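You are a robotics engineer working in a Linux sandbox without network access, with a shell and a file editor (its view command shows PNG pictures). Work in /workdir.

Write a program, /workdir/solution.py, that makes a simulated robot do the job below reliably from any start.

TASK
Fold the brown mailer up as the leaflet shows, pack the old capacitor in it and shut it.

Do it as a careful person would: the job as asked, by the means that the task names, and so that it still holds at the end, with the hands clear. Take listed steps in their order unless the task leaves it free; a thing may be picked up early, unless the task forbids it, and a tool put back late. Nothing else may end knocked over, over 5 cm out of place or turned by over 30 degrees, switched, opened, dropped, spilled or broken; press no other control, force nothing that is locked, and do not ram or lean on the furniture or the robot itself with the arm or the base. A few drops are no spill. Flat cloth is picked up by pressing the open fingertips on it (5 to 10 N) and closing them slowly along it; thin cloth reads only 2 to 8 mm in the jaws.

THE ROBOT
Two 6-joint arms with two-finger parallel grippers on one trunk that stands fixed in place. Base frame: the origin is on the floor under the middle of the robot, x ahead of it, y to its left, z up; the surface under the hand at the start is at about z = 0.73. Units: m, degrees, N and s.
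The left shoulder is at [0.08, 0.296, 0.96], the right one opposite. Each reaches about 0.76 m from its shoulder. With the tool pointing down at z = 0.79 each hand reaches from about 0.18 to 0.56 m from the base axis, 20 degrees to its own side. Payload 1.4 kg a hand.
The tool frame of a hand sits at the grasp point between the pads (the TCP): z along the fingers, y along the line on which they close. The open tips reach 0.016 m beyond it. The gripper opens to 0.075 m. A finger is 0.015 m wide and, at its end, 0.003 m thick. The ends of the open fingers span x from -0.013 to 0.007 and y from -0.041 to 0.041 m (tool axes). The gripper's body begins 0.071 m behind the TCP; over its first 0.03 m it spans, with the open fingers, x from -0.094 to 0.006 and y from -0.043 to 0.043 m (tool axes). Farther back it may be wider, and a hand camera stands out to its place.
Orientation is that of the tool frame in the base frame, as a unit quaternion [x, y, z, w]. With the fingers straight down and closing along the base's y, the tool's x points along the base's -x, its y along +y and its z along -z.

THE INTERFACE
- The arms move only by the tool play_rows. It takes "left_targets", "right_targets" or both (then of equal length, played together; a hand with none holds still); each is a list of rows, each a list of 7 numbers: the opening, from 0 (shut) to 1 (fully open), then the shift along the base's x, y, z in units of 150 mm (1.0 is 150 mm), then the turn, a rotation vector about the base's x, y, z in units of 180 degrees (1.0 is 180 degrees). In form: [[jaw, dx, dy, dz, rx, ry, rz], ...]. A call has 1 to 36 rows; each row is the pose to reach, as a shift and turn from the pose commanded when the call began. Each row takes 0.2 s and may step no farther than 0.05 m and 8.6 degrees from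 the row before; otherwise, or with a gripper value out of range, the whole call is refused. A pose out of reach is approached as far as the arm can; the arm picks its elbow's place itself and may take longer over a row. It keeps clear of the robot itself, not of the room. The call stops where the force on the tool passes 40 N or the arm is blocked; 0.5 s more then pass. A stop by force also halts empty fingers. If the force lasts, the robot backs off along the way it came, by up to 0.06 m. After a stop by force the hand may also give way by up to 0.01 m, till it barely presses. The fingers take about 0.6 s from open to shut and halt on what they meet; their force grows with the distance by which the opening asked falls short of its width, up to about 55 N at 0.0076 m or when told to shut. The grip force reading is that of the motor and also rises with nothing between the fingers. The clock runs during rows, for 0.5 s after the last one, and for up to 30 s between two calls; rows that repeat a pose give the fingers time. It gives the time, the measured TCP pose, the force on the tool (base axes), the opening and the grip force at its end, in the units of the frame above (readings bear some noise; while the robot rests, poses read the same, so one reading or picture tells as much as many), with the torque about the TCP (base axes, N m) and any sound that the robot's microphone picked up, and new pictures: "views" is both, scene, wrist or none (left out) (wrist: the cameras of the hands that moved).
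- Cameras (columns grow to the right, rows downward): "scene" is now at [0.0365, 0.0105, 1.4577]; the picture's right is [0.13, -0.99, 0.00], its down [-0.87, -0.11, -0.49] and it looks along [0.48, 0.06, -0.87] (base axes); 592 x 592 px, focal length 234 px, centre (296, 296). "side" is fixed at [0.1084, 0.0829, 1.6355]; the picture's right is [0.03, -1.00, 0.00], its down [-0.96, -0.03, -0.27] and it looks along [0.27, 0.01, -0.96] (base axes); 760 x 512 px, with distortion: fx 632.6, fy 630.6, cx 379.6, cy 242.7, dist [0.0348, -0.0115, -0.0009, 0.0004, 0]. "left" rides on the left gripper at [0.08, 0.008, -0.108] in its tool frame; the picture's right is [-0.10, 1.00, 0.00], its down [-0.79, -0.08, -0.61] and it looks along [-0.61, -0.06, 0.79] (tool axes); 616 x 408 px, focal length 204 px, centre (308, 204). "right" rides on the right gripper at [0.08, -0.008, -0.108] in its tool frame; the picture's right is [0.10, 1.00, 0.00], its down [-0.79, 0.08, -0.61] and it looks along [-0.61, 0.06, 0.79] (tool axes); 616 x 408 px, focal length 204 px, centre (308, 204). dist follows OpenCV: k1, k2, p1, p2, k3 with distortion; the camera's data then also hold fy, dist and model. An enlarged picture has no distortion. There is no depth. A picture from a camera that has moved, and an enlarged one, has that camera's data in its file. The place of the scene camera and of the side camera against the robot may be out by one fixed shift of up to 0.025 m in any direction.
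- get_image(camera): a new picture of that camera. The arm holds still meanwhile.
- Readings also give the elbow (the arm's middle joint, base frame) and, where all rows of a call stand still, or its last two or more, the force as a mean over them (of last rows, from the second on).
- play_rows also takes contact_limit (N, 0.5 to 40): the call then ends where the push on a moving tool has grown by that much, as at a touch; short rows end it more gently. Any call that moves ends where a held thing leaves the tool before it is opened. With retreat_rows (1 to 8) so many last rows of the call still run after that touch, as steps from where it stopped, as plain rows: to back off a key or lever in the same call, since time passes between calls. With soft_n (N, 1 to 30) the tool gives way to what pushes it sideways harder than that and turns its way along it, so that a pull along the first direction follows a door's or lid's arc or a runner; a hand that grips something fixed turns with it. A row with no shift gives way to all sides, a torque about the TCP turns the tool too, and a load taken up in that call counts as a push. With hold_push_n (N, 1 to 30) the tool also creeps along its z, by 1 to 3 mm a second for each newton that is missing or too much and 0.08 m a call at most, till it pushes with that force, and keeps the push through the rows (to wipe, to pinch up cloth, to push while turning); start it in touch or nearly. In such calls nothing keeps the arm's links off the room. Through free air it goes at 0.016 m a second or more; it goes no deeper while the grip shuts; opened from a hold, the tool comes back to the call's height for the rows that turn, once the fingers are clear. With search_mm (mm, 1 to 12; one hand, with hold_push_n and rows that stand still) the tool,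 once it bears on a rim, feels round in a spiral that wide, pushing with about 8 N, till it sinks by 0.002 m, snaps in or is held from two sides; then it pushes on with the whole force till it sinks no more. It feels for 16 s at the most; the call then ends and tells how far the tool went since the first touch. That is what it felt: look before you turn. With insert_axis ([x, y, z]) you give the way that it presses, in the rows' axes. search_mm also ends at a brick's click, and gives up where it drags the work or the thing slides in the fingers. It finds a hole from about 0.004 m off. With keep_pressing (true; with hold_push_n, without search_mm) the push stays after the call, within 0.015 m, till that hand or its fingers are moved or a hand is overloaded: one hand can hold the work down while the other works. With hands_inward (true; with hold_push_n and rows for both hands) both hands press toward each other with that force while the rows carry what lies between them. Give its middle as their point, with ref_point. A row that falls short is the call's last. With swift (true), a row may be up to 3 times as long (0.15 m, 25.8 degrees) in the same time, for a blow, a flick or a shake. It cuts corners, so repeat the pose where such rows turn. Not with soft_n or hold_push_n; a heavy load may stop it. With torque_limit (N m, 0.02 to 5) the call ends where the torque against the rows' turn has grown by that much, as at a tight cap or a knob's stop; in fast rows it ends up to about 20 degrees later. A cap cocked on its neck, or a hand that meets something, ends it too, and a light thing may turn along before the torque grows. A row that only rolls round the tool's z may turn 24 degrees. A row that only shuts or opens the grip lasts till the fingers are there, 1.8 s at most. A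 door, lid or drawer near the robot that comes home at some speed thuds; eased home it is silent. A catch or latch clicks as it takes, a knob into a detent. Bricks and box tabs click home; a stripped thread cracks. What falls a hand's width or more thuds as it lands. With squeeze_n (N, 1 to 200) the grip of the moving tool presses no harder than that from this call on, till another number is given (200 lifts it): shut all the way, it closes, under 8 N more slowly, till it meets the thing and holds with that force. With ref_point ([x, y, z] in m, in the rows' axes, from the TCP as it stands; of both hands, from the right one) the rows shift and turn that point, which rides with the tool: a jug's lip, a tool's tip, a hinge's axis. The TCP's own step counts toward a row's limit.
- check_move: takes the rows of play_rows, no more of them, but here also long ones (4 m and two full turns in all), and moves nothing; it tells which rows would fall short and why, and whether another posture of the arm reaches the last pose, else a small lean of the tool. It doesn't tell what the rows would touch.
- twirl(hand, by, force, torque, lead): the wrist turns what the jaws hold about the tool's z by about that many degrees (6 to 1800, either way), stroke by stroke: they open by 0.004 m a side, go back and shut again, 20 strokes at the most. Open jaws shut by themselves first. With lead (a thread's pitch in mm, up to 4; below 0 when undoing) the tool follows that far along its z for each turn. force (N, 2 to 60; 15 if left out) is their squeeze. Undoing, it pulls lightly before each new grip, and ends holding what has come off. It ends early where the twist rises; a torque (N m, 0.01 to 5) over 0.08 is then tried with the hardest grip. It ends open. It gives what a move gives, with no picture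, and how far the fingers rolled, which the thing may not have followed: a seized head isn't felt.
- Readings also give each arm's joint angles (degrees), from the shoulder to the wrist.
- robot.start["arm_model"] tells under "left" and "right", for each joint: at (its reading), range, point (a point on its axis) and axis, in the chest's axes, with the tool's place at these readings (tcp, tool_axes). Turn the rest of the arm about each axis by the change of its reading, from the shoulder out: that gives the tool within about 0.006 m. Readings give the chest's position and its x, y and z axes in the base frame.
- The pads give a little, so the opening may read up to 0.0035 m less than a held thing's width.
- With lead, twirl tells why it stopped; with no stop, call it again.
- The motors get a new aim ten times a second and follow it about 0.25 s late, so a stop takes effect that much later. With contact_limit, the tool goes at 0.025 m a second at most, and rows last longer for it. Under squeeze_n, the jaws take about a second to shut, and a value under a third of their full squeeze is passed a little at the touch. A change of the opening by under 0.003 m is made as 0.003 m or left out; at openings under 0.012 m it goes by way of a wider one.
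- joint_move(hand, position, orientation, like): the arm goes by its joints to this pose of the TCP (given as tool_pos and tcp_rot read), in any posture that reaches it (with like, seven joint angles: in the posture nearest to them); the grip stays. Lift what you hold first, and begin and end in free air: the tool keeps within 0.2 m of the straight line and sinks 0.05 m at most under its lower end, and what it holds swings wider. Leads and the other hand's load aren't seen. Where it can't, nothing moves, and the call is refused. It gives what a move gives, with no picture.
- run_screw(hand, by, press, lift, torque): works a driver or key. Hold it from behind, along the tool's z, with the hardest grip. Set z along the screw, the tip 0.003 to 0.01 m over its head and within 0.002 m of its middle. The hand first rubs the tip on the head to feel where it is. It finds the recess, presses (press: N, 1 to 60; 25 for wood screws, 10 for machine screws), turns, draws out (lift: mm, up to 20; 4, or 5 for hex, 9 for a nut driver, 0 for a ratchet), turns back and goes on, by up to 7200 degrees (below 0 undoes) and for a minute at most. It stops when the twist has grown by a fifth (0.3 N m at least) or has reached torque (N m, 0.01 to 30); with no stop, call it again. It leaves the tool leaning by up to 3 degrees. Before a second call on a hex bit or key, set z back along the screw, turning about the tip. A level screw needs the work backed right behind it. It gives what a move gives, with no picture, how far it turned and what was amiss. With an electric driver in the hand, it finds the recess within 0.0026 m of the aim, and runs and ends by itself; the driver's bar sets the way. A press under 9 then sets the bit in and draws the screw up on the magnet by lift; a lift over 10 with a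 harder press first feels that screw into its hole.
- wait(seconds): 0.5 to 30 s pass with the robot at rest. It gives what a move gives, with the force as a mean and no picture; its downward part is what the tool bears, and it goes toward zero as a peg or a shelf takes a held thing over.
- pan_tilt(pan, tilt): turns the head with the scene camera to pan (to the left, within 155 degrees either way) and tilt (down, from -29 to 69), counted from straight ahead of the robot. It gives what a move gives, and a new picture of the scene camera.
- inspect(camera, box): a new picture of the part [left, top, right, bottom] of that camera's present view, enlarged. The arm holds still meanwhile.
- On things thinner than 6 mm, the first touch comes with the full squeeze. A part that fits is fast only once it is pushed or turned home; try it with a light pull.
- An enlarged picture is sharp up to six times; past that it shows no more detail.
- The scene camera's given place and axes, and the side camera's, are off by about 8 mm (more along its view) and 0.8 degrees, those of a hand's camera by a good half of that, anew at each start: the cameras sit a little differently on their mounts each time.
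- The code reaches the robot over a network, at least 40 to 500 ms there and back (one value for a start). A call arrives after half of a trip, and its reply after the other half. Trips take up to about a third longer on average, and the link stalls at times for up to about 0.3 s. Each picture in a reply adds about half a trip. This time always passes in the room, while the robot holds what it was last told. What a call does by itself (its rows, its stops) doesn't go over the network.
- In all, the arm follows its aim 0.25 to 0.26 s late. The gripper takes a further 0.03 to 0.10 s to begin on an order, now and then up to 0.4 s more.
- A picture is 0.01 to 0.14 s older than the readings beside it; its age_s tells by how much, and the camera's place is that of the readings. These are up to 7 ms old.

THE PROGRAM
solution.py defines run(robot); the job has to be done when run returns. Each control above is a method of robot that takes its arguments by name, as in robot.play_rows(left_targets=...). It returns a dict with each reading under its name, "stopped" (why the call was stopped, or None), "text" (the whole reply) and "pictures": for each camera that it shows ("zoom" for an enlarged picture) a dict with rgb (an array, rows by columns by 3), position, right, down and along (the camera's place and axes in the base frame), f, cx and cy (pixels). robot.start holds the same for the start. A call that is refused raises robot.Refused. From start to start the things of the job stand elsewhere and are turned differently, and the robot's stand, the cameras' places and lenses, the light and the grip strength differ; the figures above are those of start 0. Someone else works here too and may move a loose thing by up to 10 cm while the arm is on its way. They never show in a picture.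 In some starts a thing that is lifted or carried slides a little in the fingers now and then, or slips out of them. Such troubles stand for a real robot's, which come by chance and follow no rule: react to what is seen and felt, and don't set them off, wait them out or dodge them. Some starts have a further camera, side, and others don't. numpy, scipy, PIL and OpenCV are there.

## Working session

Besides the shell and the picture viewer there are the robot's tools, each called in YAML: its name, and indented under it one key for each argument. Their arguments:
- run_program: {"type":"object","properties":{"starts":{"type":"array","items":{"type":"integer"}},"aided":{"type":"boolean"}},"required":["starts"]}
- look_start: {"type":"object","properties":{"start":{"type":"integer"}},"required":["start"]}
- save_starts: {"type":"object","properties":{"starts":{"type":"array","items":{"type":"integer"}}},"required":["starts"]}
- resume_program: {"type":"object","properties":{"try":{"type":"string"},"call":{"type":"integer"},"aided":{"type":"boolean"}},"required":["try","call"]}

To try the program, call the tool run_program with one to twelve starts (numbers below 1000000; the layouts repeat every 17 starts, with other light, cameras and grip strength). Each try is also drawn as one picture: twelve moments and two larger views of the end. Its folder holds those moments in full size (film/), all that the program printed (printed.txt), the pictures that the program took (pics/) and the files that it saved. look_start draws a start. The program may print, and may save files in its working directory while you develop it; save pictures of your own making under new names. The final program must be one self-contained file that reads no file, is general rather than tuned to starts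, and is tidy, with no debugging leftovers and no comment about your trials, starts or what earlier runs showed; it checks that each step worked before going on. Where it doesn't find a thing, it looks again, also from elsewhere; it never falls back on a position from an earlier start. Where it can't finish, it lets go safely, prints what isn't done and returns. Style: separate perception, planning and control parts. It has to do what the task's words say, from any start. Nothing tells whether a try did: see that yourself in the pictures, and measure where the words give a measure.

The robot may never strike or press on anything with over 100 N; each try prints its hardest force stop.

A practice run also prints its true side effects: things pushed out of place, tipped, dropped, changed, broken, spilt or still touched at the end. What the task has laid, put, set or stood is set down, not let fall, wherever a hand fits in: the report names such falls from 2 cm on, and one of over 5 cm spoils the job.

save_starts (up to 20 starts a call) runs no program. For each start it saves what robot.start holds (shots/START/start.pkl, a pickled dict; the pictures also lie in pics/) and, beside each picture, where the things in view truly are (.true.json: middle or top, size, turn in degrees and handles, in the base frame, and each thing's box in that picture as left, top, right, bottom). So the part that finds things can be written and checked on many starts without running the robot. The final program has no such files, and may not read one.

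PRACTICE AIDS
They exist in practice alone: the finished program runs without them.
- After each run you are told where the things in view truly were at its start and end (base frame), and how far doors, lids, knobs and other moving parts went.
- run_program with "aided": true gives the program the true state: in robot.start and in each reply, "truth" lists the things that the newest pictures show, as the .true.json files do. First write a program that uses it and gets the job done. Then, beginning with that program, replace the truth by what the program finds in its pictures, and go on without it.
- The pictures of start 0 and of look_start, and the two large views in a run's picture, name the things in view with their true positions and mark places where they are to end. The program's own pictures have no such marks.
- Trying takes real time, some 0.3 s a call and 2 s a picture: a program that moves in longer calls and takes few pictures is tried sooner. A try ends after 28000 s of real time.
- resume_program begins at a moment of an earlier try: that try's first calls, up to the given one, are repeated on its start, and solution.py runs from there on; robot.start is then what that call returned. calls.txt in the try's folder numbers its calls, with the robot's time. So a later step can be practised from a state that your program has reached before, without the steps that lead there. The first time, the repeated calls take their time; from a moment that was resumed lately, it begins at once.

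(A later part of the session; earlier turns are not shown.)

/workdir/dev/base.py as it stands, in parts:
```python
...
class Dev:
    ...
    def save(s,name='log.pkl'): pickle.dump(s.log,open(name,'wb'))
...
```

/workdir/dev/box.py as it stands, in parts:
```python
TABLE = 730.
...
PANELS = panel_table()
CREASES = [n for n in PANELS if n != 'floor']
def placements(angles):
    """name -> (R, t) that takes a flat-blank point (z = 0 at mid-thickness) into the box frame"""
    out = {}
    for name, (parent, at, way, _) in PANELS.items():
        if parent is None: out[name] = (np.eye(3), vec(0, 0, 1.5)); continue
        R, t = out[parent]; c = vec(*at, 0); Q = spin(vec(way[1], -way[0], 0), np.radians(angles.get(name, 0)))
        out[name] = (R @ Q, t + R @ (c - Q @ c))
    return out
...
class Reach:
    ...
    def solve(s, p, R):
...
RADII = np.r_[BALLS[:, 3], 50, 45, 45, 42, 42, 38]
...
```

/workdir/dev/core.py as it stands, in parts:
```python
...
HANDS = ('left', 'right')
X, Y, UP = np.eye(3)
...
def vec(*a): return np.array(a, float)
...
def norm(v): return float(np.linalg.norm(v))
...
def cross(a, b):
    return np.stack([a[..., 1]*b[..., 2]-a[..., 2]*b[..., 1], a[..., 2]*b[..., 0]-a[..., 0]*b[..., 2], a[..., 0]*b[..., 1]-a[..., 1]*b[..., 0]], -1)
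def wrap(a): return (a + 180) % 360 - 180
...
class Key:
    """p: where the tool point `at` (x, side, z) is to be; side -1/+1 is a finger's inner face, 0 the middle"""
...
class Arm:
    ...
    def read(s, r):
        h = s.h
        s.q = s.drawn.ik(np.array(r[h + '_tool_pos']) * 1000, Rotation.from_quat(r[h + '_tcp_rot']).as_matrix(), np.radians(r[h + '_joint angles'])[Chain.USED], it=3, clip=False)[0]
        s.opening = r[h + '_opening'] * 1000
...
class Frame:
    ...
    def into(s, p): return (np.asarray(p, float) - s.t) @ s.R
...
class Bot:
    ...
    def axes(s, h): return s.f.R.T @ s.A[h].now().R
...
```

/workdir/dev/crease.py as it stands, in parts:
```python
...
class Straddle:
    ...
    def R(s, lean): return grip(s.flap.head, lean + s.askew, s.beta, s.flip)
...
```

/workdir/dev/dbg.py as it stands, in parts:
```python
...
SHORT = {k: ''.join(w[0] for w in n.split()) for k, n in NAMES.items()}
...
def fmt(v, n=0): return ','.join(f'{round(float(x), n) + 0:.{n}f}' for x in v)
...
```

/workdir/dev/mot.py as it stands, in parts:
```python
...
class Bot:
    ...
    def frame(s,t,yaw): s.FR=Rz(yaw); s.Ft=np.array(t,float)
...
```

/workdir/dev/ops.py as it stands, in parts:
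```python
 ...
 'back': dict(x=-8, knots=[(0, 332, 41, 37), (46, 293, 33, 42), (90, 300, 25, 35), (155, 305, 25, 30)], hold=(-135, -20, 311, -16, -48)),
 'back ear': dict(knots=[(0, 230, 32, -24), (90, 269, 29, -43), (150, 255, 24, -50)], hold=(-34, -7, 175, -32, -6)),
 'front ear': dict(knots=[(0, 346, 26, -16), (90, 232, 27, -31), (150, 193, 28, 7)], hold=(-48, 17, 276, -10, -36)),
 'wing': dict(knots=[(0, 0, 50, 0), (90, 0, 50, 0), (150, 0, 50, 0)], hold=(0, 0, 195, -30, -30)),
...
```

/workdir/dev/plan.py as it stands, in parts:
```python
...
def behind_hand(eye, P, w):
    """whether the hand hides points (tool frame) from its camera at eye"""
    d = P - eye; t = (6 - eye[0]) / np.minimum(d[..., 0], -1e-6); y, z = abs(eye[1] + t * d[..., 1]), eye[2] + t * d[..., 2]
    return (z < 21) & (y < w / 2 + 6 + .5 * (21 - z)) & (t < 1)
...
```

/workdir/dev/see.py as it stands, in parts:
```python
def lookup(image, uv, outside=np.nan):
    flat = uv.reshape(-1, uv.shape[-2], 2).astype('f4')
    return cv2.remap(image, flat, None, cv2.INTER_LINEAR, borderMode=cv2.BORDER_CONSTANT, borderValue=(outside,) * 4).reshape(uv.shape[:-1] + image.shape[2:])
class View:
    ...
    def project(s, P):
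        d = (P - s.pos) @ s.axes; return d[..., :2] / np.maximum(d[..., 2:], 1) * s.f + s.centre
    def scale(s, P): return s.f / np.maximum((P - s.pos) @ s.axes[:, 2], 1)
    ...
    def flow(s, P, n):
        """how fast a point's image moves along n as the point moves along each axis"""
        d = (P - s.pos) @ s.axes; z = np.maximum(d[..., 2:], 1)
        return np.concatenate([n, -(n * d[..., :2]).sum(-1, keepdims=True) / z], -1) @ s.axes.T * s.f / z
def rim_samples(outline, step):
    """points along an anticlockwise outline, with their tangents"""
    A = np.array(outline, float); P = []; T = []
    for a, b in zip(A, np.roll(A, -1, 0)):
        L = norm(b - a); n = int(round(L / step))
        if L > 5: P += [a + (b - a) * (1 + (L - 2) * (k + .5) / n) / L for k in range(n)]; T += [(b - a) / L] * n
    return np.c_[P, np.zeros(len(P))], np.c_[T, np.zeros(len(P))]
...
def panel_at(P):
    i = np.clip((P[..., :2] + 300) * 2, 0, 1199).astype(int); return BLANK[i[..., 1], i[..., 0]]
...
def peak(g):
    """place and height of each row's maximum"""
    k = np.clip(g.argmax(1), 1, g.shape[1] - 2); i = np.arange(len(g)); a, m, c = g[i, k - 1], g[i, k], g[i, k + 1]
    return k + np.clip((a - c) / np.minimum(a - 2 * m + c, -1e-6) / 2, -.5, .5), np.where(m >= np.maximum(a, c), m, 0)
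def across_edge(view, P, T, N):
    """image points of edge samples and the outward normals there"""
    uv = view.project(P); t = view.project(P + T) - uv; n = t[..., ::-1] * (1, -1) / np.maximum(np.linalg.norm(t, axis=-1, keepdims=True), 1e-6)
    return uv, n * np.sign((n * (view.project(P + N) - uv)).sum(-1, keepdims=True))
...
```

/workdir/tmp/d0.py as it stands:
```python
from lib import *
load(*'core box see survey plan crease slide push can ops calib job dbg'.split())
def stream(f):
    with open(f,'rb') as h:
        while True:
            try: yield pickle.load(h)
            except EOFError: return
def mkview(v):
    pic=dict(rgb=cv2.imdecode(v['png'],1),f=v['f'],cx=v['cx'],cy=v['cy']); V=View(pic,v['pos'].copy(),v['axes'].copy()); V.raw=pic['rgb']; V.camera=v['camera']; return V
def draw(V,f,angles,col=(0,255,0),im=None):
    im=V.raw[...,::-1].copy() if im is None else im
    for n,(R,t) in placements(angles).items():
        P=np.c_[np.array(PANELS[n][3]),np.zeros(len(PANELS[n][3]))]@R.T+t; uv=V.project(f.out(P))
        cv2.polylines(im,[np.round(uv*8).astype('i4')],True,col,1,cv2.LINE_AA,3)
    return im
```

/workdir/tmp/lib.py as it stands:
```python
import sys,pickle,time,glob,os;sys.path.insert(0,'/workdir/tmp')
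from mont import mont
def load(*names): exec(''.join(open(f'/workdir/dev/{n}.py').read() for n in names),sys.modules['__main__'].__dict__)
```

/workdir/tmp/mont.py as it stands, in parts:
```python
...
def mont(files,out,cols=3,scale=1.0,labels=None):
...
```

View /workdir/tmp/a.png

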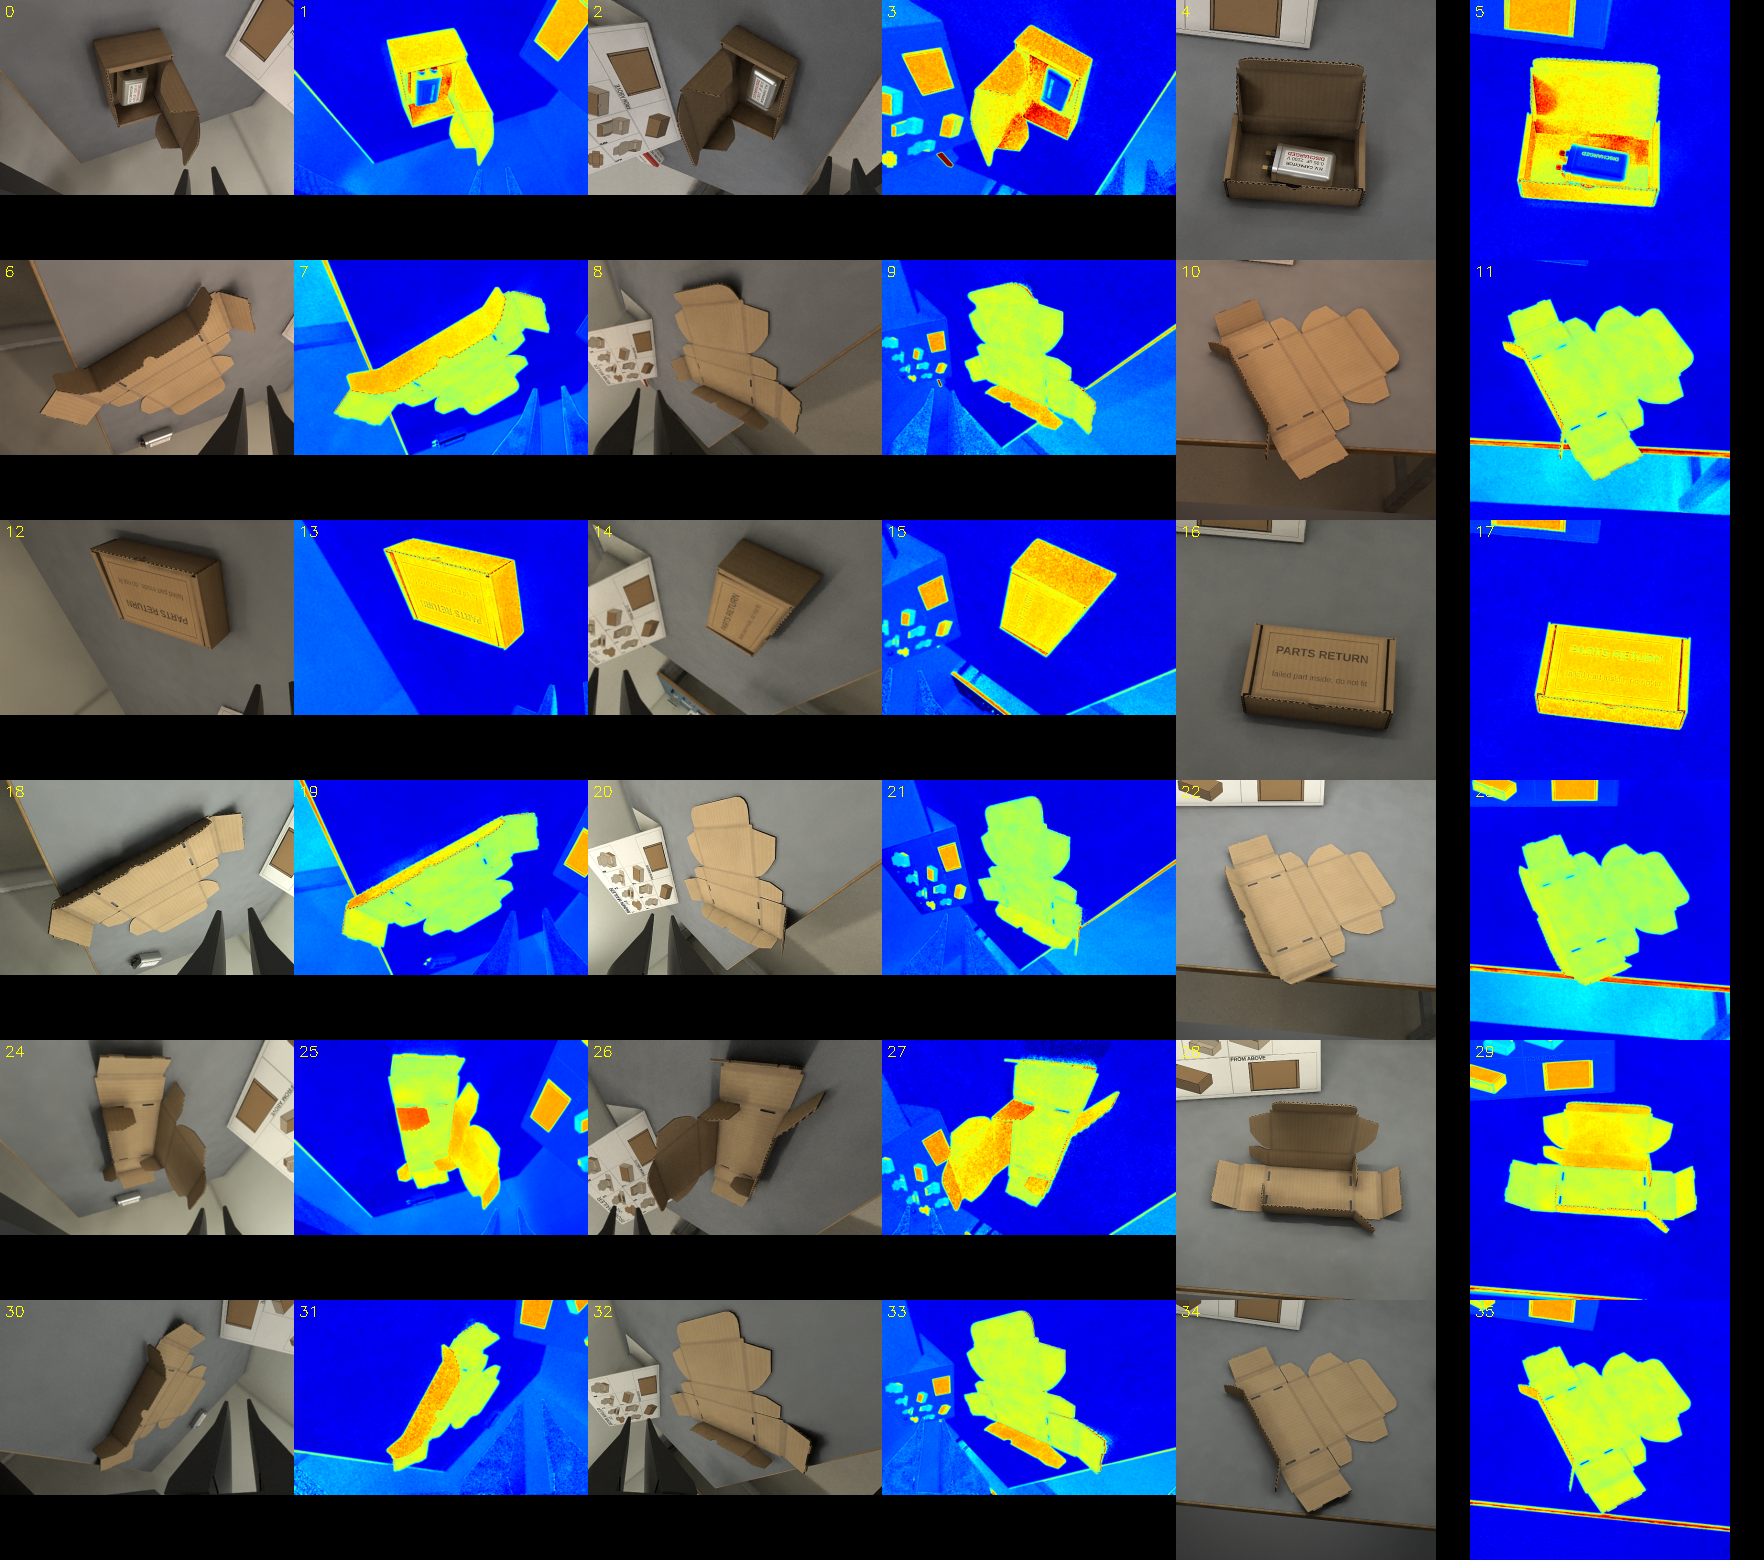

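```bash
cd /workdir; cat > dev/shape.py <<'P'
def panel_rims(step=5):
    """samples of every panel's outline: panel, point, tangent, and whether the edge is a cut one and not a crease"""
    parts = [rim_samples(panel[3], step) for panel in PANELS.values()]; P, T = [np.vstack(v) for v in zip(*parts)]
    owner = np.repeat(np.arange(len(parts)), [len(p) for p, _ in parts]); beyond = panel_at(P + 2 * cross(T, UP)); names = list(PANELS)
    joined = [j >= 0 and (PANELS[names[i]][0] == names[j] or PANELS[names[j]][0] == names[i]) for i, j in zip(owner, beyond)]
    return owner, P, T, ~np.array(joined)
RIMS = panel_rims()
def lineage(name): return [name] + lineage(PANELS[name][0]) if name != 'floor' else []
CARRIES = np.array([[crease in lineage(name) for crease in CREASES] for name in PANELS])
FACES = [(i, np.c_[panel[3], np.full(len(panel[3]), z)]) for i, panel in enumerate(PANELS.values()) for z in (-1.5, 1.5)]
CORNERS = np.vstack([P for _, P in FACES]), np.concatenate([[i] * len(P) for i, P in FACES]), np.cumsum([len(P) for _, P in FACES])[:-1]
SWING = {'front': (0, 130), 'back': (0, 130), 'lid': (-40, 95), 'tuck': (-10, 120), 'front ear': (-90, 125), 'back ear': (-90, 125), 'outer': (0, 95), 'top': (0, 95), 'inner': (0, 150), 'wing': (-20, 150)}
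class Shape:
    """the mailer at a frame, with its creases at given angles"""
    def __init__(s, frame, angles):
        s.frame = frame; s.angles = angles; R, t = map(np.array, zip(*placements(angles).values())); s.R = frame.R @ R; s.t = frame.out(t)
        s.corners = s.place(*CORNERS[:2])
    def place(s, P, panel): return s.turn(P, panel) + s.t[panel]
    def turn(s, v, panel): return np.einsum('nij,nj->ni', s.R[panel], v)
    def shifted(s, x):
        return Shape(Frame(s.frame.t + (*x[:2], 0), s.frame.yaw + x[2]), {name: s.angles[name] + d for name, d in zip(CREASES, np.r_[x[3:], np.zeros(len(CREASES))])})
    def speeds(s, P, panel):
        """how points on panels move with the frame's x, y and yaw and with each crease (per mm or degree)"""
        creases = [PANELS[name] for name in CREASES]; own = np.arange(1, len(PANELS))
        pivot = np.vstack([s.frame.t, s.place(np.array([(*c[1], 0) for c in creases]), own)]); axis = np.vstack([UP, s.turn(np.array([(c[2][1], -c[2][0], 0) for c in creases]), own)])
        turning = np.radians(cross(axis, P[:, None] - pivot)) * np.c_[np.ones(len(P)), CARRIES[panel]][..., None]
        return np.concatenate([np.broadcast_to([X, Y], (len(P), 2, 3)), turning], 1)
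    def silhouette(s, view, scale):
        mask = np.zeros((np.array(view.card.shape) * scale).astype(int), 'u1'); uv = np.round(((view.project(s.corners) + .5) * scale - .5).clip(-4000, 4000) * 16).astype('i4')
        for face in np.split(uv, CORNERS[2]): cv2.fillPoly(mask, [face], 1, shift=4)
        return mask
    def hides(s, eye, P, panel):
        """whether other panels lie between the eye and points on panels"""
        e = np.einsum('ki,kij->kj', eye - s.t, s.R)[:, None]; d = (P - eye) @ s.R; u = -e[..., 2] / np.where(d[..., 2] == 0, 1e-9, d[..., 2]); index = np.arange(len(s.R))[:, None]
        return ((panel_at(e + u[..., None] * d) == index) & (u > 0) & (u < 1 - 2 / np.linalg.norm(P - eye, axis=1)) & (index != panel)).any(0)
    def rims(s, view):
        """all outline samples with their panel's normal and outward direction"""
        panel, P, T, cut = RIMS; T = s.turn(T, panel); up = s.R[panel, :, 2]; return s.place(P, panel), T, cross(T, up), up
    def inner_edges(s, view):
        """the cut edges in sight: panel, point, image point and image normal"""
        panel, _, _, cut = RIMS; P, T, N, up = [v[cut] for v in s.rims(view)]; panel = panel[cut]; ray = view.pos - P
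        P = P + 1.5 * up * (np.sign((ray * up).sum(1)) * ((ray * N).sum(1) < 0))[:, None]; seen = ~s.hides(view.pos, P, panel)
        return panel[seen], P[seen], *across_edge(view, P[seen], T[seen], N[seen])
    def outer_edges(s, view):
        """the edges that bound the silhouette, likewise"""
        P, T, N, up = s.rims(view); _, n = across_edge(view, P, T, N); P = P + 1.5 * up * np.sign((view.flow(P, n) * up).sum(1))[:, None]; uv = view.project(P)
        free = lookup(s.silhouette(view, 2).astype('f4'), (uv + 1.2 * n)[None] * 2 + .5)[0] < .3
        return RIMS[0][free], P[free], uv[free], n[free]
    def overlap(s, views):
        """the card less the background that the silhouettes cover, in square mm"""
        return sum(view.coarse[s.silhouette(view, .5) > 0].sum() * 4 / view.scale(s.frame.t) ** 2 for view in views)
    def edge_match(s, views):
        return sum(np.nansum(lookup(view.lines, s.inner_edges(view)[2][None])) for view in views)
class Sight(View):
    """a view prepared for fitting the mailer: `card` is 1 on card, -1 off it and 0 where the robot is in the way; `lines` marks edges within the card"""
    def prepare(s, blind):
        rgb = s.rgb + 4; s.card = np.clip((np.log(rgb[..., 0] / rgb[..., 2] / s.cast) - .33) / .12, -1, 1) * ~blind
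        s.coarse = cv2.resize(s.card, None, fx=.5, fy=.5, interpolation=cv2.INTER_AREA); light = np.log(rgb[..., :2].mean(-1) + 6)
        busy = np.clip(np.hypot(cv2.Sobel(light, cv2.CV_32F, 1, 0), cv2.Sobel(light, cv2.CV_32F, 0, 1)) / 8 / .07 - .2, 0, 1)
        within = cv2.erode(cv2.morphologyEx((s.card > 0).astype('u1'), cv2.MORPH_CLOSE, np.ones((7, 7), 'u1')), np.ones((7, 7), 'u1'))
        s.busy = cv2.GaussianBlur(busy, (0, 0), 1) * within; s.lines = (cv2.GaussianBlur(busy, (0, 0), 1.6) - .3) * within; return s
    def rays(s):
        v, u = np.indices(s.brown.shape, 'f4'); return np.stack([(u - s.centre[0]) / s.f, (v - s.centre[1]) / s.f, np.ones_like(u)], -1) @ s.axes.T.astype('f4')
def blind_spots(view, hand=None, balls=()):
    """the pixels in which the robot's platform, the camera's own hand (a key) or the arms' balls may hide the table"""
    rays = view.rays(); rays /= np.linalg.norm(rays, axis=-1, keepdims=True)
    blind = (rays[..., 2] < 0) & (view.pos[0] + rays[..., 0] * (895 - view.pos[2]) / np.minimum(rays[..., 2], -1e-3) < 158)
    if hand: eye = (view.pos - hand.p) @ hand.R; blind |= behind_hand(eye, eye + 400 * rays @ hand.R, hand.w)
    for C in balls:
        for centre, radius in zip(C - view.pos, RADII): blind |= rays @ centre > np.sqrt(max(0, centre @ centre - radius ** 2))
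    return blind
def slide_onto(shape, views, sizes=(16, 8, 4, 2)):
    """shift and turn the shape till its silhouettes cover the card best"""
    best = shape.overlap(views)
    for size in sizes:
        for _ in range(8):
            trials = [shape.shifted(size * d) for d in np.vstack([np.diag([1, 1, .45]), -np.diag([1, 1, .45])])]; scores = [trial.overlap(views) for trial in trials]
            if max(scores) <= best: break
            best = max(scores); shape = trials[np.argmax(scores)]
    return shape
def swing(shape, views, name, expected, toll):
    """the shape with one crease at the angle that matches best; leaving the expected angle costs a toll"""
    def worth(angle):
        trial = Shape(shape.frame, {**shape.angles, name: angle})
        if trial.corners[:, 2].min() < min(TABLE - 6, shape.corners[:, 2].min()): return -np.inf
        return trial.overlap(views) + 40 * trial.edge_match(views) - toll * min(1, abs(angle - expected) / 20)
    low, high = SWING[name if name in SWING else name[0]]; best = max([shape.angles[name], *np.arange(low, high + 1, 6.)], key=worth)
    return Shape(shape.frame, {**shape.angles, name: max((best, best - 2, best + 2), key=worth)})
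def edge_pulls(shape, view, reach):
    """for each edge sample: how it moves in the picture with the shape, how far off the picture's edge lies, and how sure that is"""
    way = np.arange(-reach - 3, reach + 3.1, .5); out = []
    for (panel, P, uv, n), image in ((shape.outer_edges(view), view.card), (shape.inner_edges(view), view.busy)):
        if not len(P): continue
        b = np.nan_to_num(lookup(image, uv[:, None] + way[:, None] * n[:, None]))
        strength = np.maximum(0, b[:, 3:-9] - b[:, 9:-3] - 1) if image is view.card else np.maximum(0, b[:, 6:-6] - .5 * (b[:, :-12] + b[:, 12:]) - .05)
        out.append((np.c_[np.einsum('nj,nkj->nk', view.flow(P, n), shape.speeds(P, panel)), n], strength))
    return [np.vstack(v) for v in zip(*out)] + [way[6:-6]]
def refine(shape, views, expected, spread, reaches=(8, 6, 4, 3, 3)):
    """fit the frame and all creases to the edges in the pictures; gives the shape and the doubt left in each of its numbers"""
    n = 3 + len(CREASES); shifts = np.zeros(2 * len(views)); weight = 1 / np.r_[spread, np.full(len(shifts), .7)] ** 2
    for reach in reaches:
        J = []; strength = []
        for i, view in enumerate(views):
            moves, s, way = edge_pulls(shape, view, reach); J.append(np.zeros((len(s), len(weight)))); J[-1][:, [*range(n), n + 2 * i, n + 2 * i + 1]] = moves; strength.append(s)
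        J = np.vstack(J); strength = np.vstack(strength); aim = np.r_[0, 0, 0, [expected[name] - shape.angles[name] for name in CREASES], 0 * shifts]; x = np.r_[np.zeros(n), shifts]
        for width in reach * vec(.7, .5, .35):
            pull = strength * np.exp(-((way - (J @ x)[:, None]) / width) ** 2 / 2); mass = pull.sum(1); off = pull @ way / (mass + 1e-9); w = mass / (mass + 1) / 4
            H = J.T * w @ J + np.diag(weight); x = np.linalg.solve(H, J.T * w @ off + weight * aim)
        shape = shape.shifted(x[:n]); shifts = x[n:]
    return shape, np.sqrt(np.diag(np.linalg.inv(H)))[:n]
def fit_mailer(views, frame, angles, loose):
    shape = slide_onto(Shape(frame, angles), views)
    for name in CREASES:
        if name in loose: shape = swing(shape, views, name, angles[name], 100)
    shape = slide_onto(shape, views, (4, 2))
    for name in CREASES:
        if name[0] != 'top': shape = swing(shape, views, name, angles[name], 100 if name in loose else 500)
    spread = [20, 20, 10] + [4 if name[0] == 'top' else 8 for name in CREASES]
    return refine(shape, views, shape.angles, spread)
P
cd tmp; cat >> d0.py <<'P'
load('shape')
def sights(d):
    out=[]
    for v in d['views']:
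        pic=dict(rgb=cv2.imdecode(v['png'],1),f=v['f'],cx=v['cx'],cy=v['cy']); V=Sight(pic,v['pos'].copy(),v['axes'].copy()); V.raw=pic['rgb']; c=v['camera']
        if c=='scene': blind=blind_spots(V,balls=[d['hands'][h][3] for h in HANDS])
        else: p,R,w,_=d['hands'][c]; blind=blind_spots(V,Key(p,R,w))
        V.blind=blind; out.append(V.prepare(blind))
    return out
def errs(sh,d):
    T=d['truth']; f=Frame(*T['f']); return f.into(sh.frame.t)[:2],wrap(sh.frame.yaw-f.yaw),{k:sh.angles[k]-a for k,a in T['angles'].items()}
def picture(views,sh,out='a.png',k=1):
    ims=[]
    for V in views:
        im=V.raw[...,::-1].copy(); im=np.clip(im*(140/np.percentile(im,80)),0,255).astype('u1'); im[V.blind]//=2; im=cv2.resize(im,None,fx=k,fy=k,interpolation=cv2.INTER_CUBIC)
        for (panel,P,uv,n),col in ((sh.outer_edges(V),(0,255,0)),(sh.inner_edges(V),(0,0,255))):
            for u in uv: cv2.circle(im,tuple(np.round(((u+.5)*k-.5)*8).astype(int)),6,col,-1,cv2.LINE_AA,3)
        ims.append(im)
    return ims
P
cat > d3.py <<'P'
exec(open('d0.py').read())
D=list(stream(f'/workdir/runs/{sys.argv[1]}/data.pkl')); ims=[]
for i in map(int,sys.argv[2:]):
    d=D[i]; t0=time.time(); V=sights(d); t1=time.time(); p=d['prior']; sh,sd=fit_mailer(V,Frame(*p['f']),p['angles'],p['loose']); e=errs(sh,d)
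    print(i,d['step'],f'{t1-t0:.1f} {time.time()-t1:.1f}s',fmt(e[0],1),f'{e[1]:.1f}',' '.join(f'{SHORT[k]}={d["truth"]["angles"][k]:.0f}{a:+.0f}' for k,a in e[2].items() if abs(a)>1.5))
    ims+=picture(V,sh)
mont(ims,'a.png',3)
P
OMP_NUM_THREADS=1 python3 d3.py 077_start25 $(seq 0 27); OMP_NUM_THREADS=1 python3 d3.py 077_start25 12 17 26 >/dev/null
```

```text
0  0.2 1.0s 1.5,0.9 -0.1 row=-0+2 riw=0-4 llw=0+2
1 moving the capacitor aside 0.1 1.1s 1.6,1.3 -0.1 row=-0+2 riw=0-3 llw=0+2
2 curling a flap 0.1 1.2s 1.3,1.0 -0.2 row=0+2 riw=-0-4 low=-0-2 liw=25+4 llw=0+3
3 curling a flap 0.1 1.2s 1.3,0.7 0.2 rfe=0+2 row=0+2 riw=-0-5 llw=0+3
4 sliding the mailer 0.1 1.3s 0.8,1.5 0.1 row=0-2 riw=0+4 rlw=0+2 lbe=0-2 llw=0+3
5 curling a flap 0.1 1.3s 1.1,1.4 0.0 row=-0-2 riw=25+4 rlw=0+3 llw=0+3
6 sliding the mailer 0.1 1.2s -0.4,0.8 0.1 low=1-2 lwt=4+7 liw=48-4
7 raising the front wall 0.1 1.2s -0.4,0.7 0.2 riw=24+2 liw=48+3
8 raising the front wall 0.1 1.2s -0.4,0.1 0.0 riw=24+2 lwt=4-2 liw=48+5
9 raising the front wall 0.1 1.2s -0.4,0.3 0.1 riw=24+2 lwt=4-2 liw=48+4
10 raising the front wall 0.1 1.3s -0.6,0.5 0.1 riw=24+2 liw=47+4
11 curling a flap 0.1 1.2s -0.8,0.8 0.3 riw=24+2 rlw=0+2 lwt=3-2 liw=47+5
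12 raising the back wall 0.1 1.5s 0.5,1.8 0.0 riw=24+2 liw=46+2
13 sliding the mailer 0.1 1.2s 0.5,0.6 0.1 riw=24+2 low=0-3 liw=46+3
14 folding the ears 0.1 1.3s 0.8,0.5 0.1 low=0-2 liw=46+4
15 folding the ears 0.1 1.4s 0.7,0.7 0.2 low=-0-3 liw=45+4
16 folding the ears 0.1 1.4s 0.7,1.4 0.6 low=-0-3 liw=45+4
17 folding the ears 0.1 1.3s 1.0,0.8 -0.3 riw=24+2 low=-0-2 liw=45+4
18 setting the walls upright 0.1 1.3s 0.6,0.8 0.0 low=-0-2 liw=45+3 llw=0-2
19 raising the sides 0.1 1.4s 1.6,-0.2 -0.1 l=1+2 riw=22+3 lfe=86-2 low=0-2 liw=45+3
20 rolling the sides 0.1 1.5s 0.9,0.3 -0.0 rfe=89+7 rwt=88+3 lfe=86-2 low=-0-2 liw=45+4
21 raising the sides 0.1 1.4s 1.4,-0.1 0.1 rfe=89+8 lfe=87-3 liw=37+2
22 rolling the sides 0.1 1.4s 1.5,0.6 0.1 l=-1+2 rwt=94-5 riw=86+6 lbe=90-3 lwt=88-20 liw=91+13
23 packing the capacitor 0.1 1.2s 1.2,0.1 0.3 l=-1+2 lfe=90-2 liw=91+2
24 folding the wings 0.1 1.4s 1.0,0.2 0.3 rfe=90+8 lbe=90+3
25 folding the wings 0.1 1.3s 1.2,0.2 0.4 rfe=90+8 rlw=88+2 lfe=90-3 lbe=90-2 liw=91+2
26 folding the tuck flap 0.1 1.4s 1.0,0.4 0.3 tf=57-2 rfe=90+7 riw=86+2 rlw=88+2 lwt=92-3 liw=88+4
27 shutting the lid 0.1 1.4s 1.9,-0.1 -0.2 rfe=90+8 rbe=90+3 riw=86+6 rlw=89-12 lfe=90+8 lbe=90+3 liw=88+4 llw=89+30
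```

View /workdir/tmp/a.png

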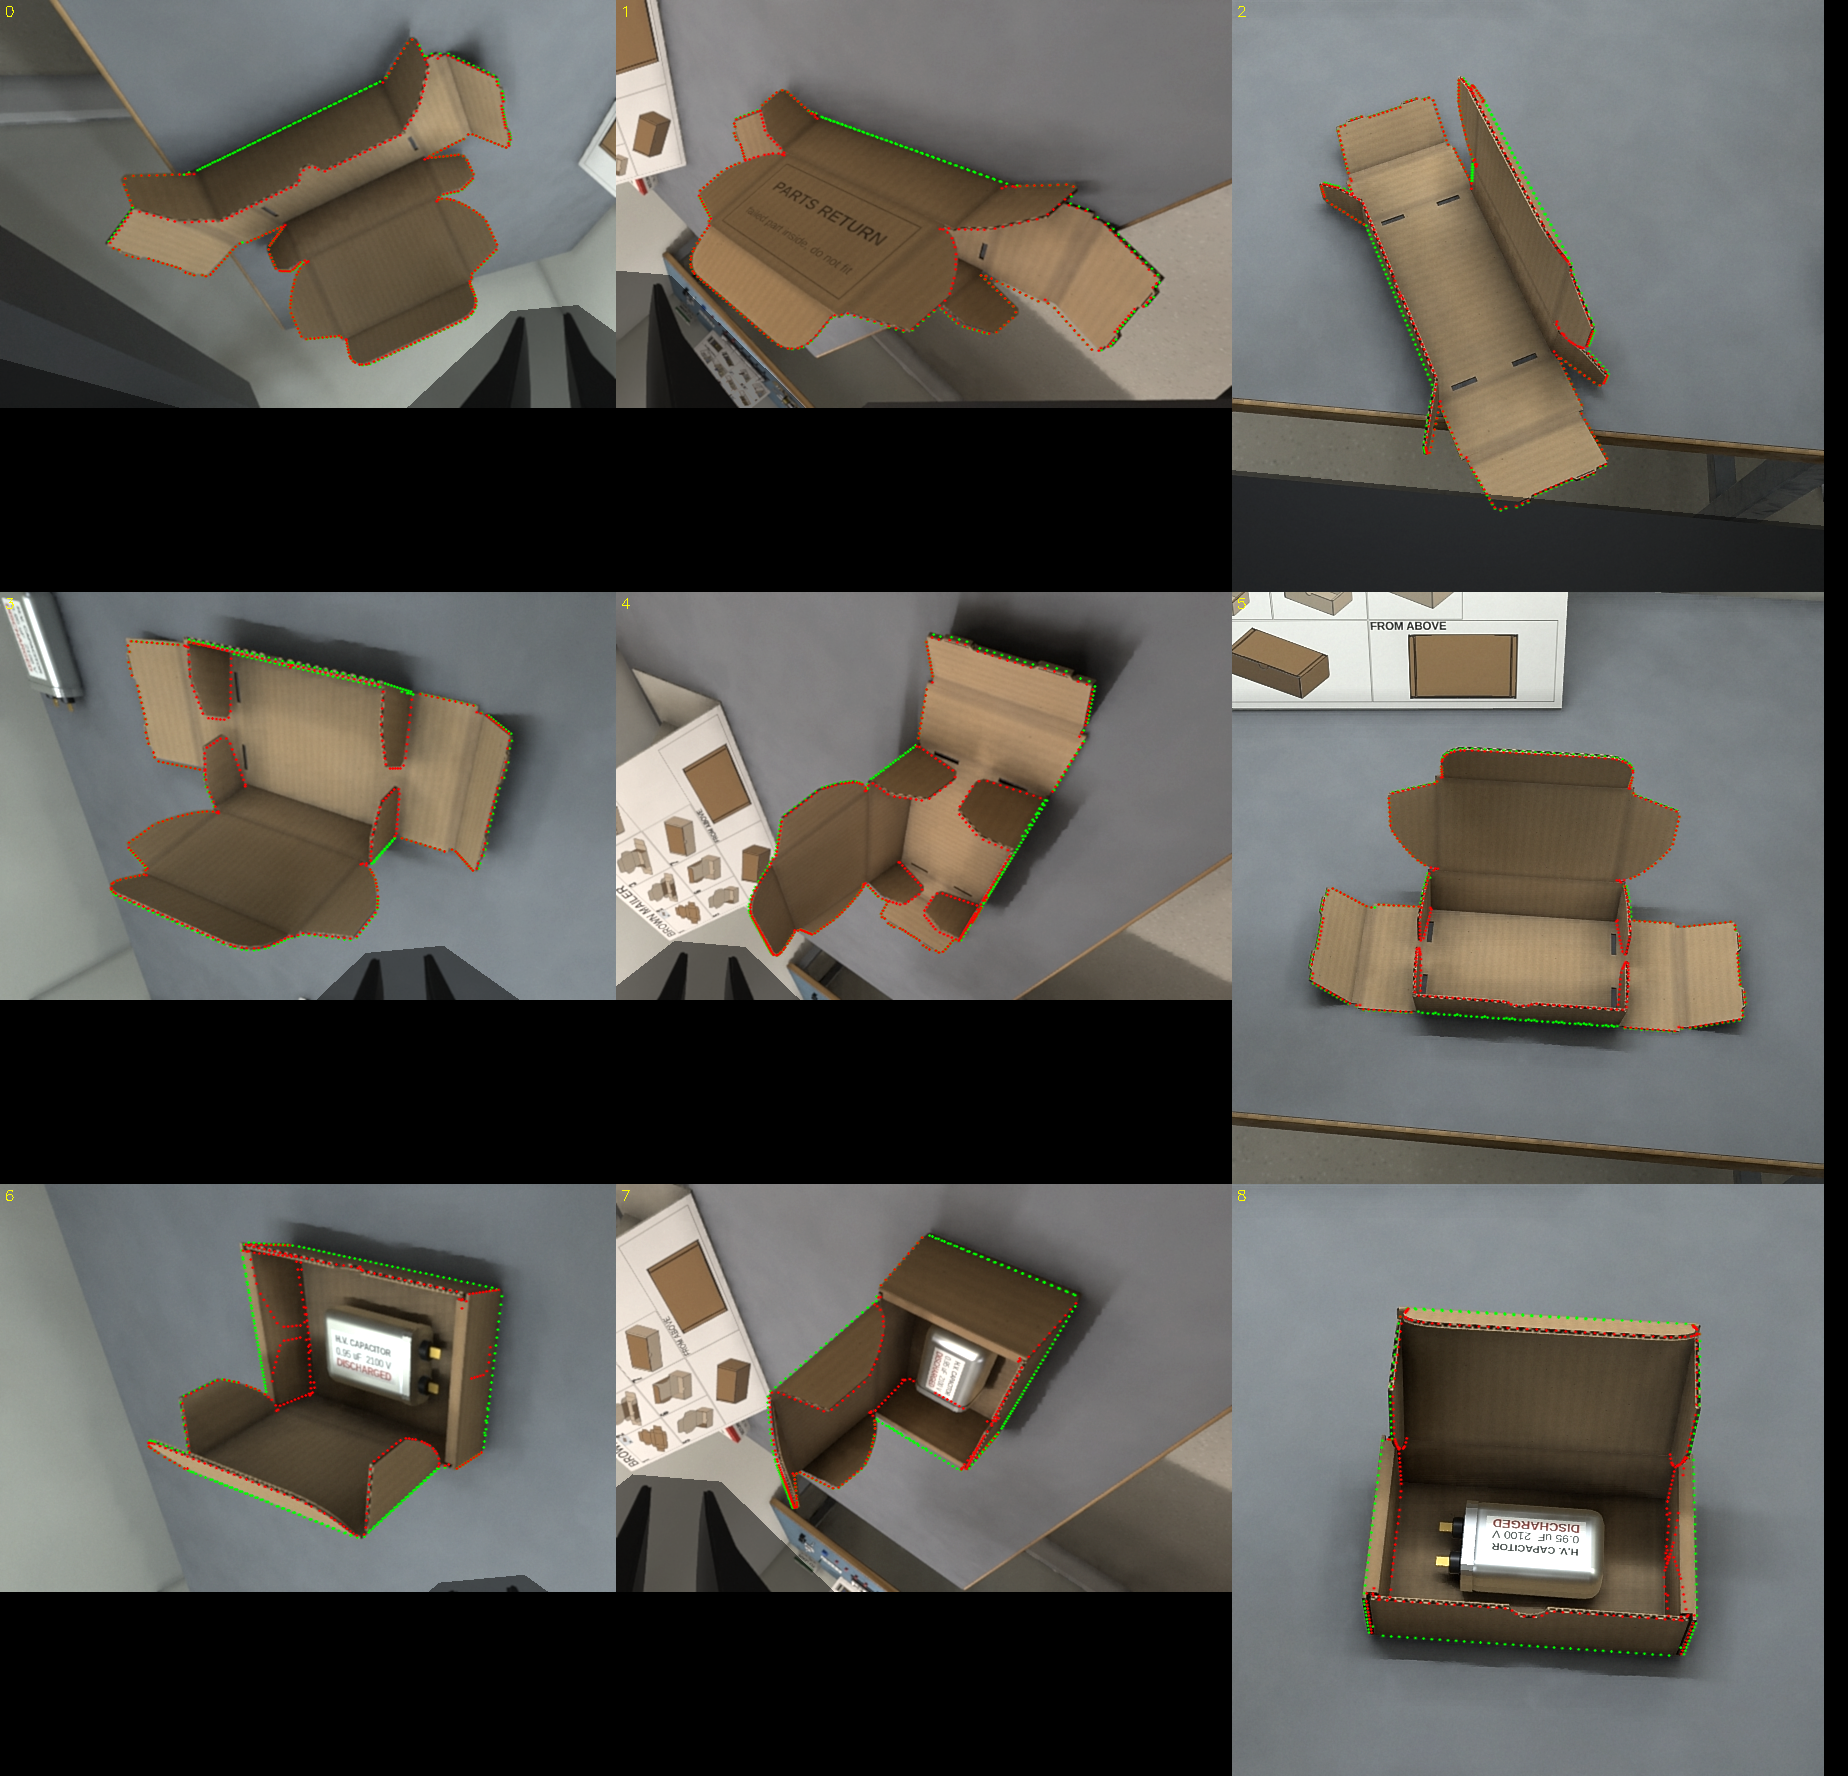

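```bash
cd /workdir/tmp; cat > d4.py <<'P'
exec(open('d0.py').read())
rows=[]
for run in sorted(glob.glob('/workdir/runs/077_*')):
    D=list(stream(run+'/data.pkl'))
    for d in D[::3]:
        T=d['truth']
        if len(T['angles'])<16 or T['tilt']>.5: continue
        sh=Shape(Frame(*T['f']),T['angles'])
        for ci,V in enumerate(sights(d)):
            panel,_,_,cut=RIMS; P,Tn,N,up=sh.rims(V); _,n=across_edge(V,P,Tn,N); w=(V.flow(P,n)*up).sum(1); P2=P+1.5*up*np.sign(w)[:,None]; uv=V.project(P2)
            free=lookup(sh.silhouette(V,2).astype('f4'),(uv+1.2*n)[None]*2+.5)[0]<.3
            way=np.arange(-7,7.1,.25); b=lookup(V.card,uv[:,None]+way[:,None]*n[:,None]); ok=free&(b[:,:6].min(1)>.9)&(b[:,-8:].max(1)<-.5)
            bb=lookup(V.brown,uv[:,None]+way[:,None]*n[:,None])
            s=np.maximum(0,b[:,:-12]-b[:,12:]-1); off=(s*way[6:-6]).sum(1)/(s.sum(1)+1e-9); ray=V.pos-P; vis=(ray*N).sum(1)>0
            k,_=peak(np.nan_to_num(bb[:,:-8]-bb[:,8:])); off2=way[4]+k*.25
            li=np.log(lookup(V.rgb[...,0],uv[:,None]+np.array([-5,3.])[:,None]*n[:,None])+4)
            rows.append(np.c_[off,cut,vis,abs(w)*3,0*w+ci,V.scale(P),li[:,0]-li[:,1],off2,P[:,2]-TABLE,panel][ok])
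R=np.vstack(rows); np.save('res.npy',R)
for cam in (0,1,2):
  for cut in (1,0):
    for vis in (0,1):
      for low in (0,1):
        m=(R[:,4]==cam)&(R[:,1]==cut)&(R[:,2]==vis)&((R[:,8]<4)==low)&np.isfinite(R[:,6])
        if m.sum()>100:
            A=np.c_[np.ones(m.sum()),R[m,3],R[m,6]]; c=np.linalg.lstsq(A,R[m,0],rcond=None)[0]; c2=np.linalg.lstsq(A,R[m,7],rcond=None)[0]
            print(cam,'cut' if cut else 'crease','vis' if vis else 'hid','low' if low else 'up',m.sum(),f'mean {R[m,0].mean():.2f} sd {R[m,0].std():.2f} w {R[m,3].mean():.1f} sc {R[m,5].mean():.1f}',fmt(c,2),f'{(R[m,0]-A@c).std():.2f} | brown {R[m,7].mean():.2f} {R[m,7].std():.2f}',fmt(c2,2))
P
OMP_NUM_THREADS=1 python3 d4.py
```

```text
Traceback (most recent call last):
  File "/workdir/tmp/d4.py", line 18, in <module>
    R=np.vstack(rows); np.save('res.npy',R)
ValueError: need at least one array to concatenate
```

```bash
cd /workdir/tmp; python3 - <<'P'
exec(open('d0.py').read())
D=list(stream('/workdir/runs/077_start25/data.pkl'))
print(len(CREASES),[(len(d['truth']['angles']),d['truth']['tilt']) for d in D]); print([k for k in CREASES if k not in D[3]['truth']['angles']])
P
```

```text
16 [(13, 0), (13, 0), (13, 0), (13, 0), (13, 0), (13, 0), (13, 0), (13, 0), (13, 0), (13, 0), (13, 0), (13, 0), (13, 0), (13, 0), (13, 0), (13, 0), (13, 0), (13, 0), (13, 0), (13, 0), (13, 0), (13, 0), (13, 0), (13, 0), (13, 0), (13, 0), (13, 0), (13, 0)]
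['front', ('back ear', 1), ('wing', 1)]
```

```bash
cd /workdir/tmp; python3 - <<'P'
s=open('d4.py').read()
s=s.replace("if len(T['angles'])<16 or T['tilt']>.5: continue","if T['tilt']>.5: continue\n        known=np.array([all(c in T['angles'] for c in lineage(n)) for n in PANELS])")
s=s.replace("Shape(Frame(*T['f']),T['angles'])","Shape(Frame(*T['f']),d['got'][1])").replace("ok=free&","ok=free&known[panel]&")
open('d4.py','w').write(s)
P
OMP_NUM_THREADS=1 python3 d4.py
```

```text
0 cut hid up 2451 mean -1.06 sd 1.36 w 1.7 sc 1.0 -1.02,-0.02,0.00 1.36 | brown -0.53 1.36 -0.38,-0.06,-0.27
0 cut hid low 4440 mean -1.00 sd 1.29 w 1.7 sc 0.8 -0.12,-0.19,-1.52 1.28 | brown -0.30 1.23 1.07,-0.22,-2.74
0 cut vis up 2345 mean -0.43 sd 1.47 w 2.1 sc 1.1 -0.30,-0.26,0.98 1.35 | brown -0.80 1.66 0.19,-0.48,0.00
0 cut vis low 2542 mean -0.30 sd 1.49 w 1.6 sc 1.1 -0.99,0.12,1.15 1.45 | brown -0.55 1.59 0.10,-0.41,-0.01
0 crease hid up 789 mean -0.01 sd 1.65 w 2.9 sc 1.1 -3.90,1.30,-0.76 1.46 | brown 0.34 1.84 -1.77,0.66,-2.00
0 crease hid low 1643 mean -0.26 sd 1.49 w 3.3 sc 1.2 0.32,-0.26,1.85 1.34 | brown -0.33 1.60 0.86,-0.38,0.31
0 crease vis up 720 mean 0.36 sd 1.57 w 2.2 sc 1.1 -1.30,0.67,-1.31 1.47 | brown 0.64 1.95 0.12,0.13,-2.05
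0 crease vis low 1571 mean 0.16 sd 1.31 w 2.8 sc 1.2 -0.55,0.13,2.01 1.10 | brown 0.06 1.43 0.21,-0.07,0.20
1 cut hid up 2757 mean -1.76 sd 1.34 w 1.5 sc 0.9 -2.02,0.21,-0.61 1.30 | brown -1.17 1.32 -1.33,0.15,-0.64
1 cut hid low 3546 mean -1.55 sd 1.19 w 1.9 sc 0.9 -1.65,-0.34,2.08 1.14 | brown -0.83 1.14 -0.34,-0.35,0.45
1 cut vis up 2794 mean -0.27 sd 1.77 w 1.7 sc 1.0 -1.14,0.25,1.13 1.43 | brown -0.75 1.45 -0.31,-0.28,0.13
1 cut vis low 3169 mean 0.36 sd 1.54 w 2.0 sc 1.2 -0.69,0.24,1.07 1.47 | brown -0.25 1.55 0.10,-0.31,0.48
1 crease hid up 461 mean -1.68 sd 1.74 w 3.1 sc 1.1 -6.05,1.40,-1.15 1.62 | brown -1.18 1.53 -5.16,1.28,-1.85
1 crease hid low 1198 mean 0.94 sd 1.92 w 3.4 sc 1.3 -2.01,0.73,2.09 1.63 | brown 0.99 1.97 -1.87,0.78,0.94
1 crease vis up 371 mean -0.95 sd 1.55 w 1.9 sc 1.1 -5.24,2.15,-1.46 0.88 | brown -0.42 1.30 -4.01,1.77,-1.83
1 crease vis low 1143 mean 1.51 sd 1.76 w 2.7 sc 1.3 -1.11,0.65,3.78 1.13 | brown 1.55 1.77 -1.11,0.79,2.27
2 cut hid up 1583 mean -0.93 sd 0.71 w 1.8 sc 1.1 -1.35,0.16,0.52 0.70 | brown -0.33 0.74 -0.39,0.02,0.08
2 cut hid low 4750 mean -0.60 sd 0.65 w 1.3 sc 1.1 -1.74,0.23,2.08 0.62 | brown 0.08 0.66 -0.74,0.20,1.36
2 cut vis up 4489 mean -0.54 sd 0.88 w 2.3 sc 1.2 -1.17,0.15,0.55 0.81 | brown -1.15 1.37 -0.40,-0.26,-0.28
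2 cut vis low 3156 mean -0.67 sd 0.84 w 0.9 sc 1.1 -2.42,-0.03,3.60 0.75 | brown -0.83 0.89 0.09,-0.88,-0.17
2 crease hid up 199 mean -0.20 sd 0.80 w 3.7 sc 1.3 1.78,-0.52,-0.29 0.77 | brown 0.23 0.84 2.14,-0.48,-0.77
2 crease hid low 540 mean -0.25 sd 1.41 w 3.1 sc 1.2 2.62,-1.07,1.44 0.76 | brown -0.46 1.43 1.00,-0.55,0.74
2 crease vis up 1506 mean -0.07 sd 0.99 w 4.3 sc 1.5 1.05,-0.36,1.09 0.90 | brown 0.07 0.95 1.53,-0.37,0.36
2 crease vis low 583 mean 0.54 sd 0.79 w 1.4 sc 1.2 2.36,-1.78,1.34 0.53 | brown 0.27 0.81 1.37,-1.04,0.70
```

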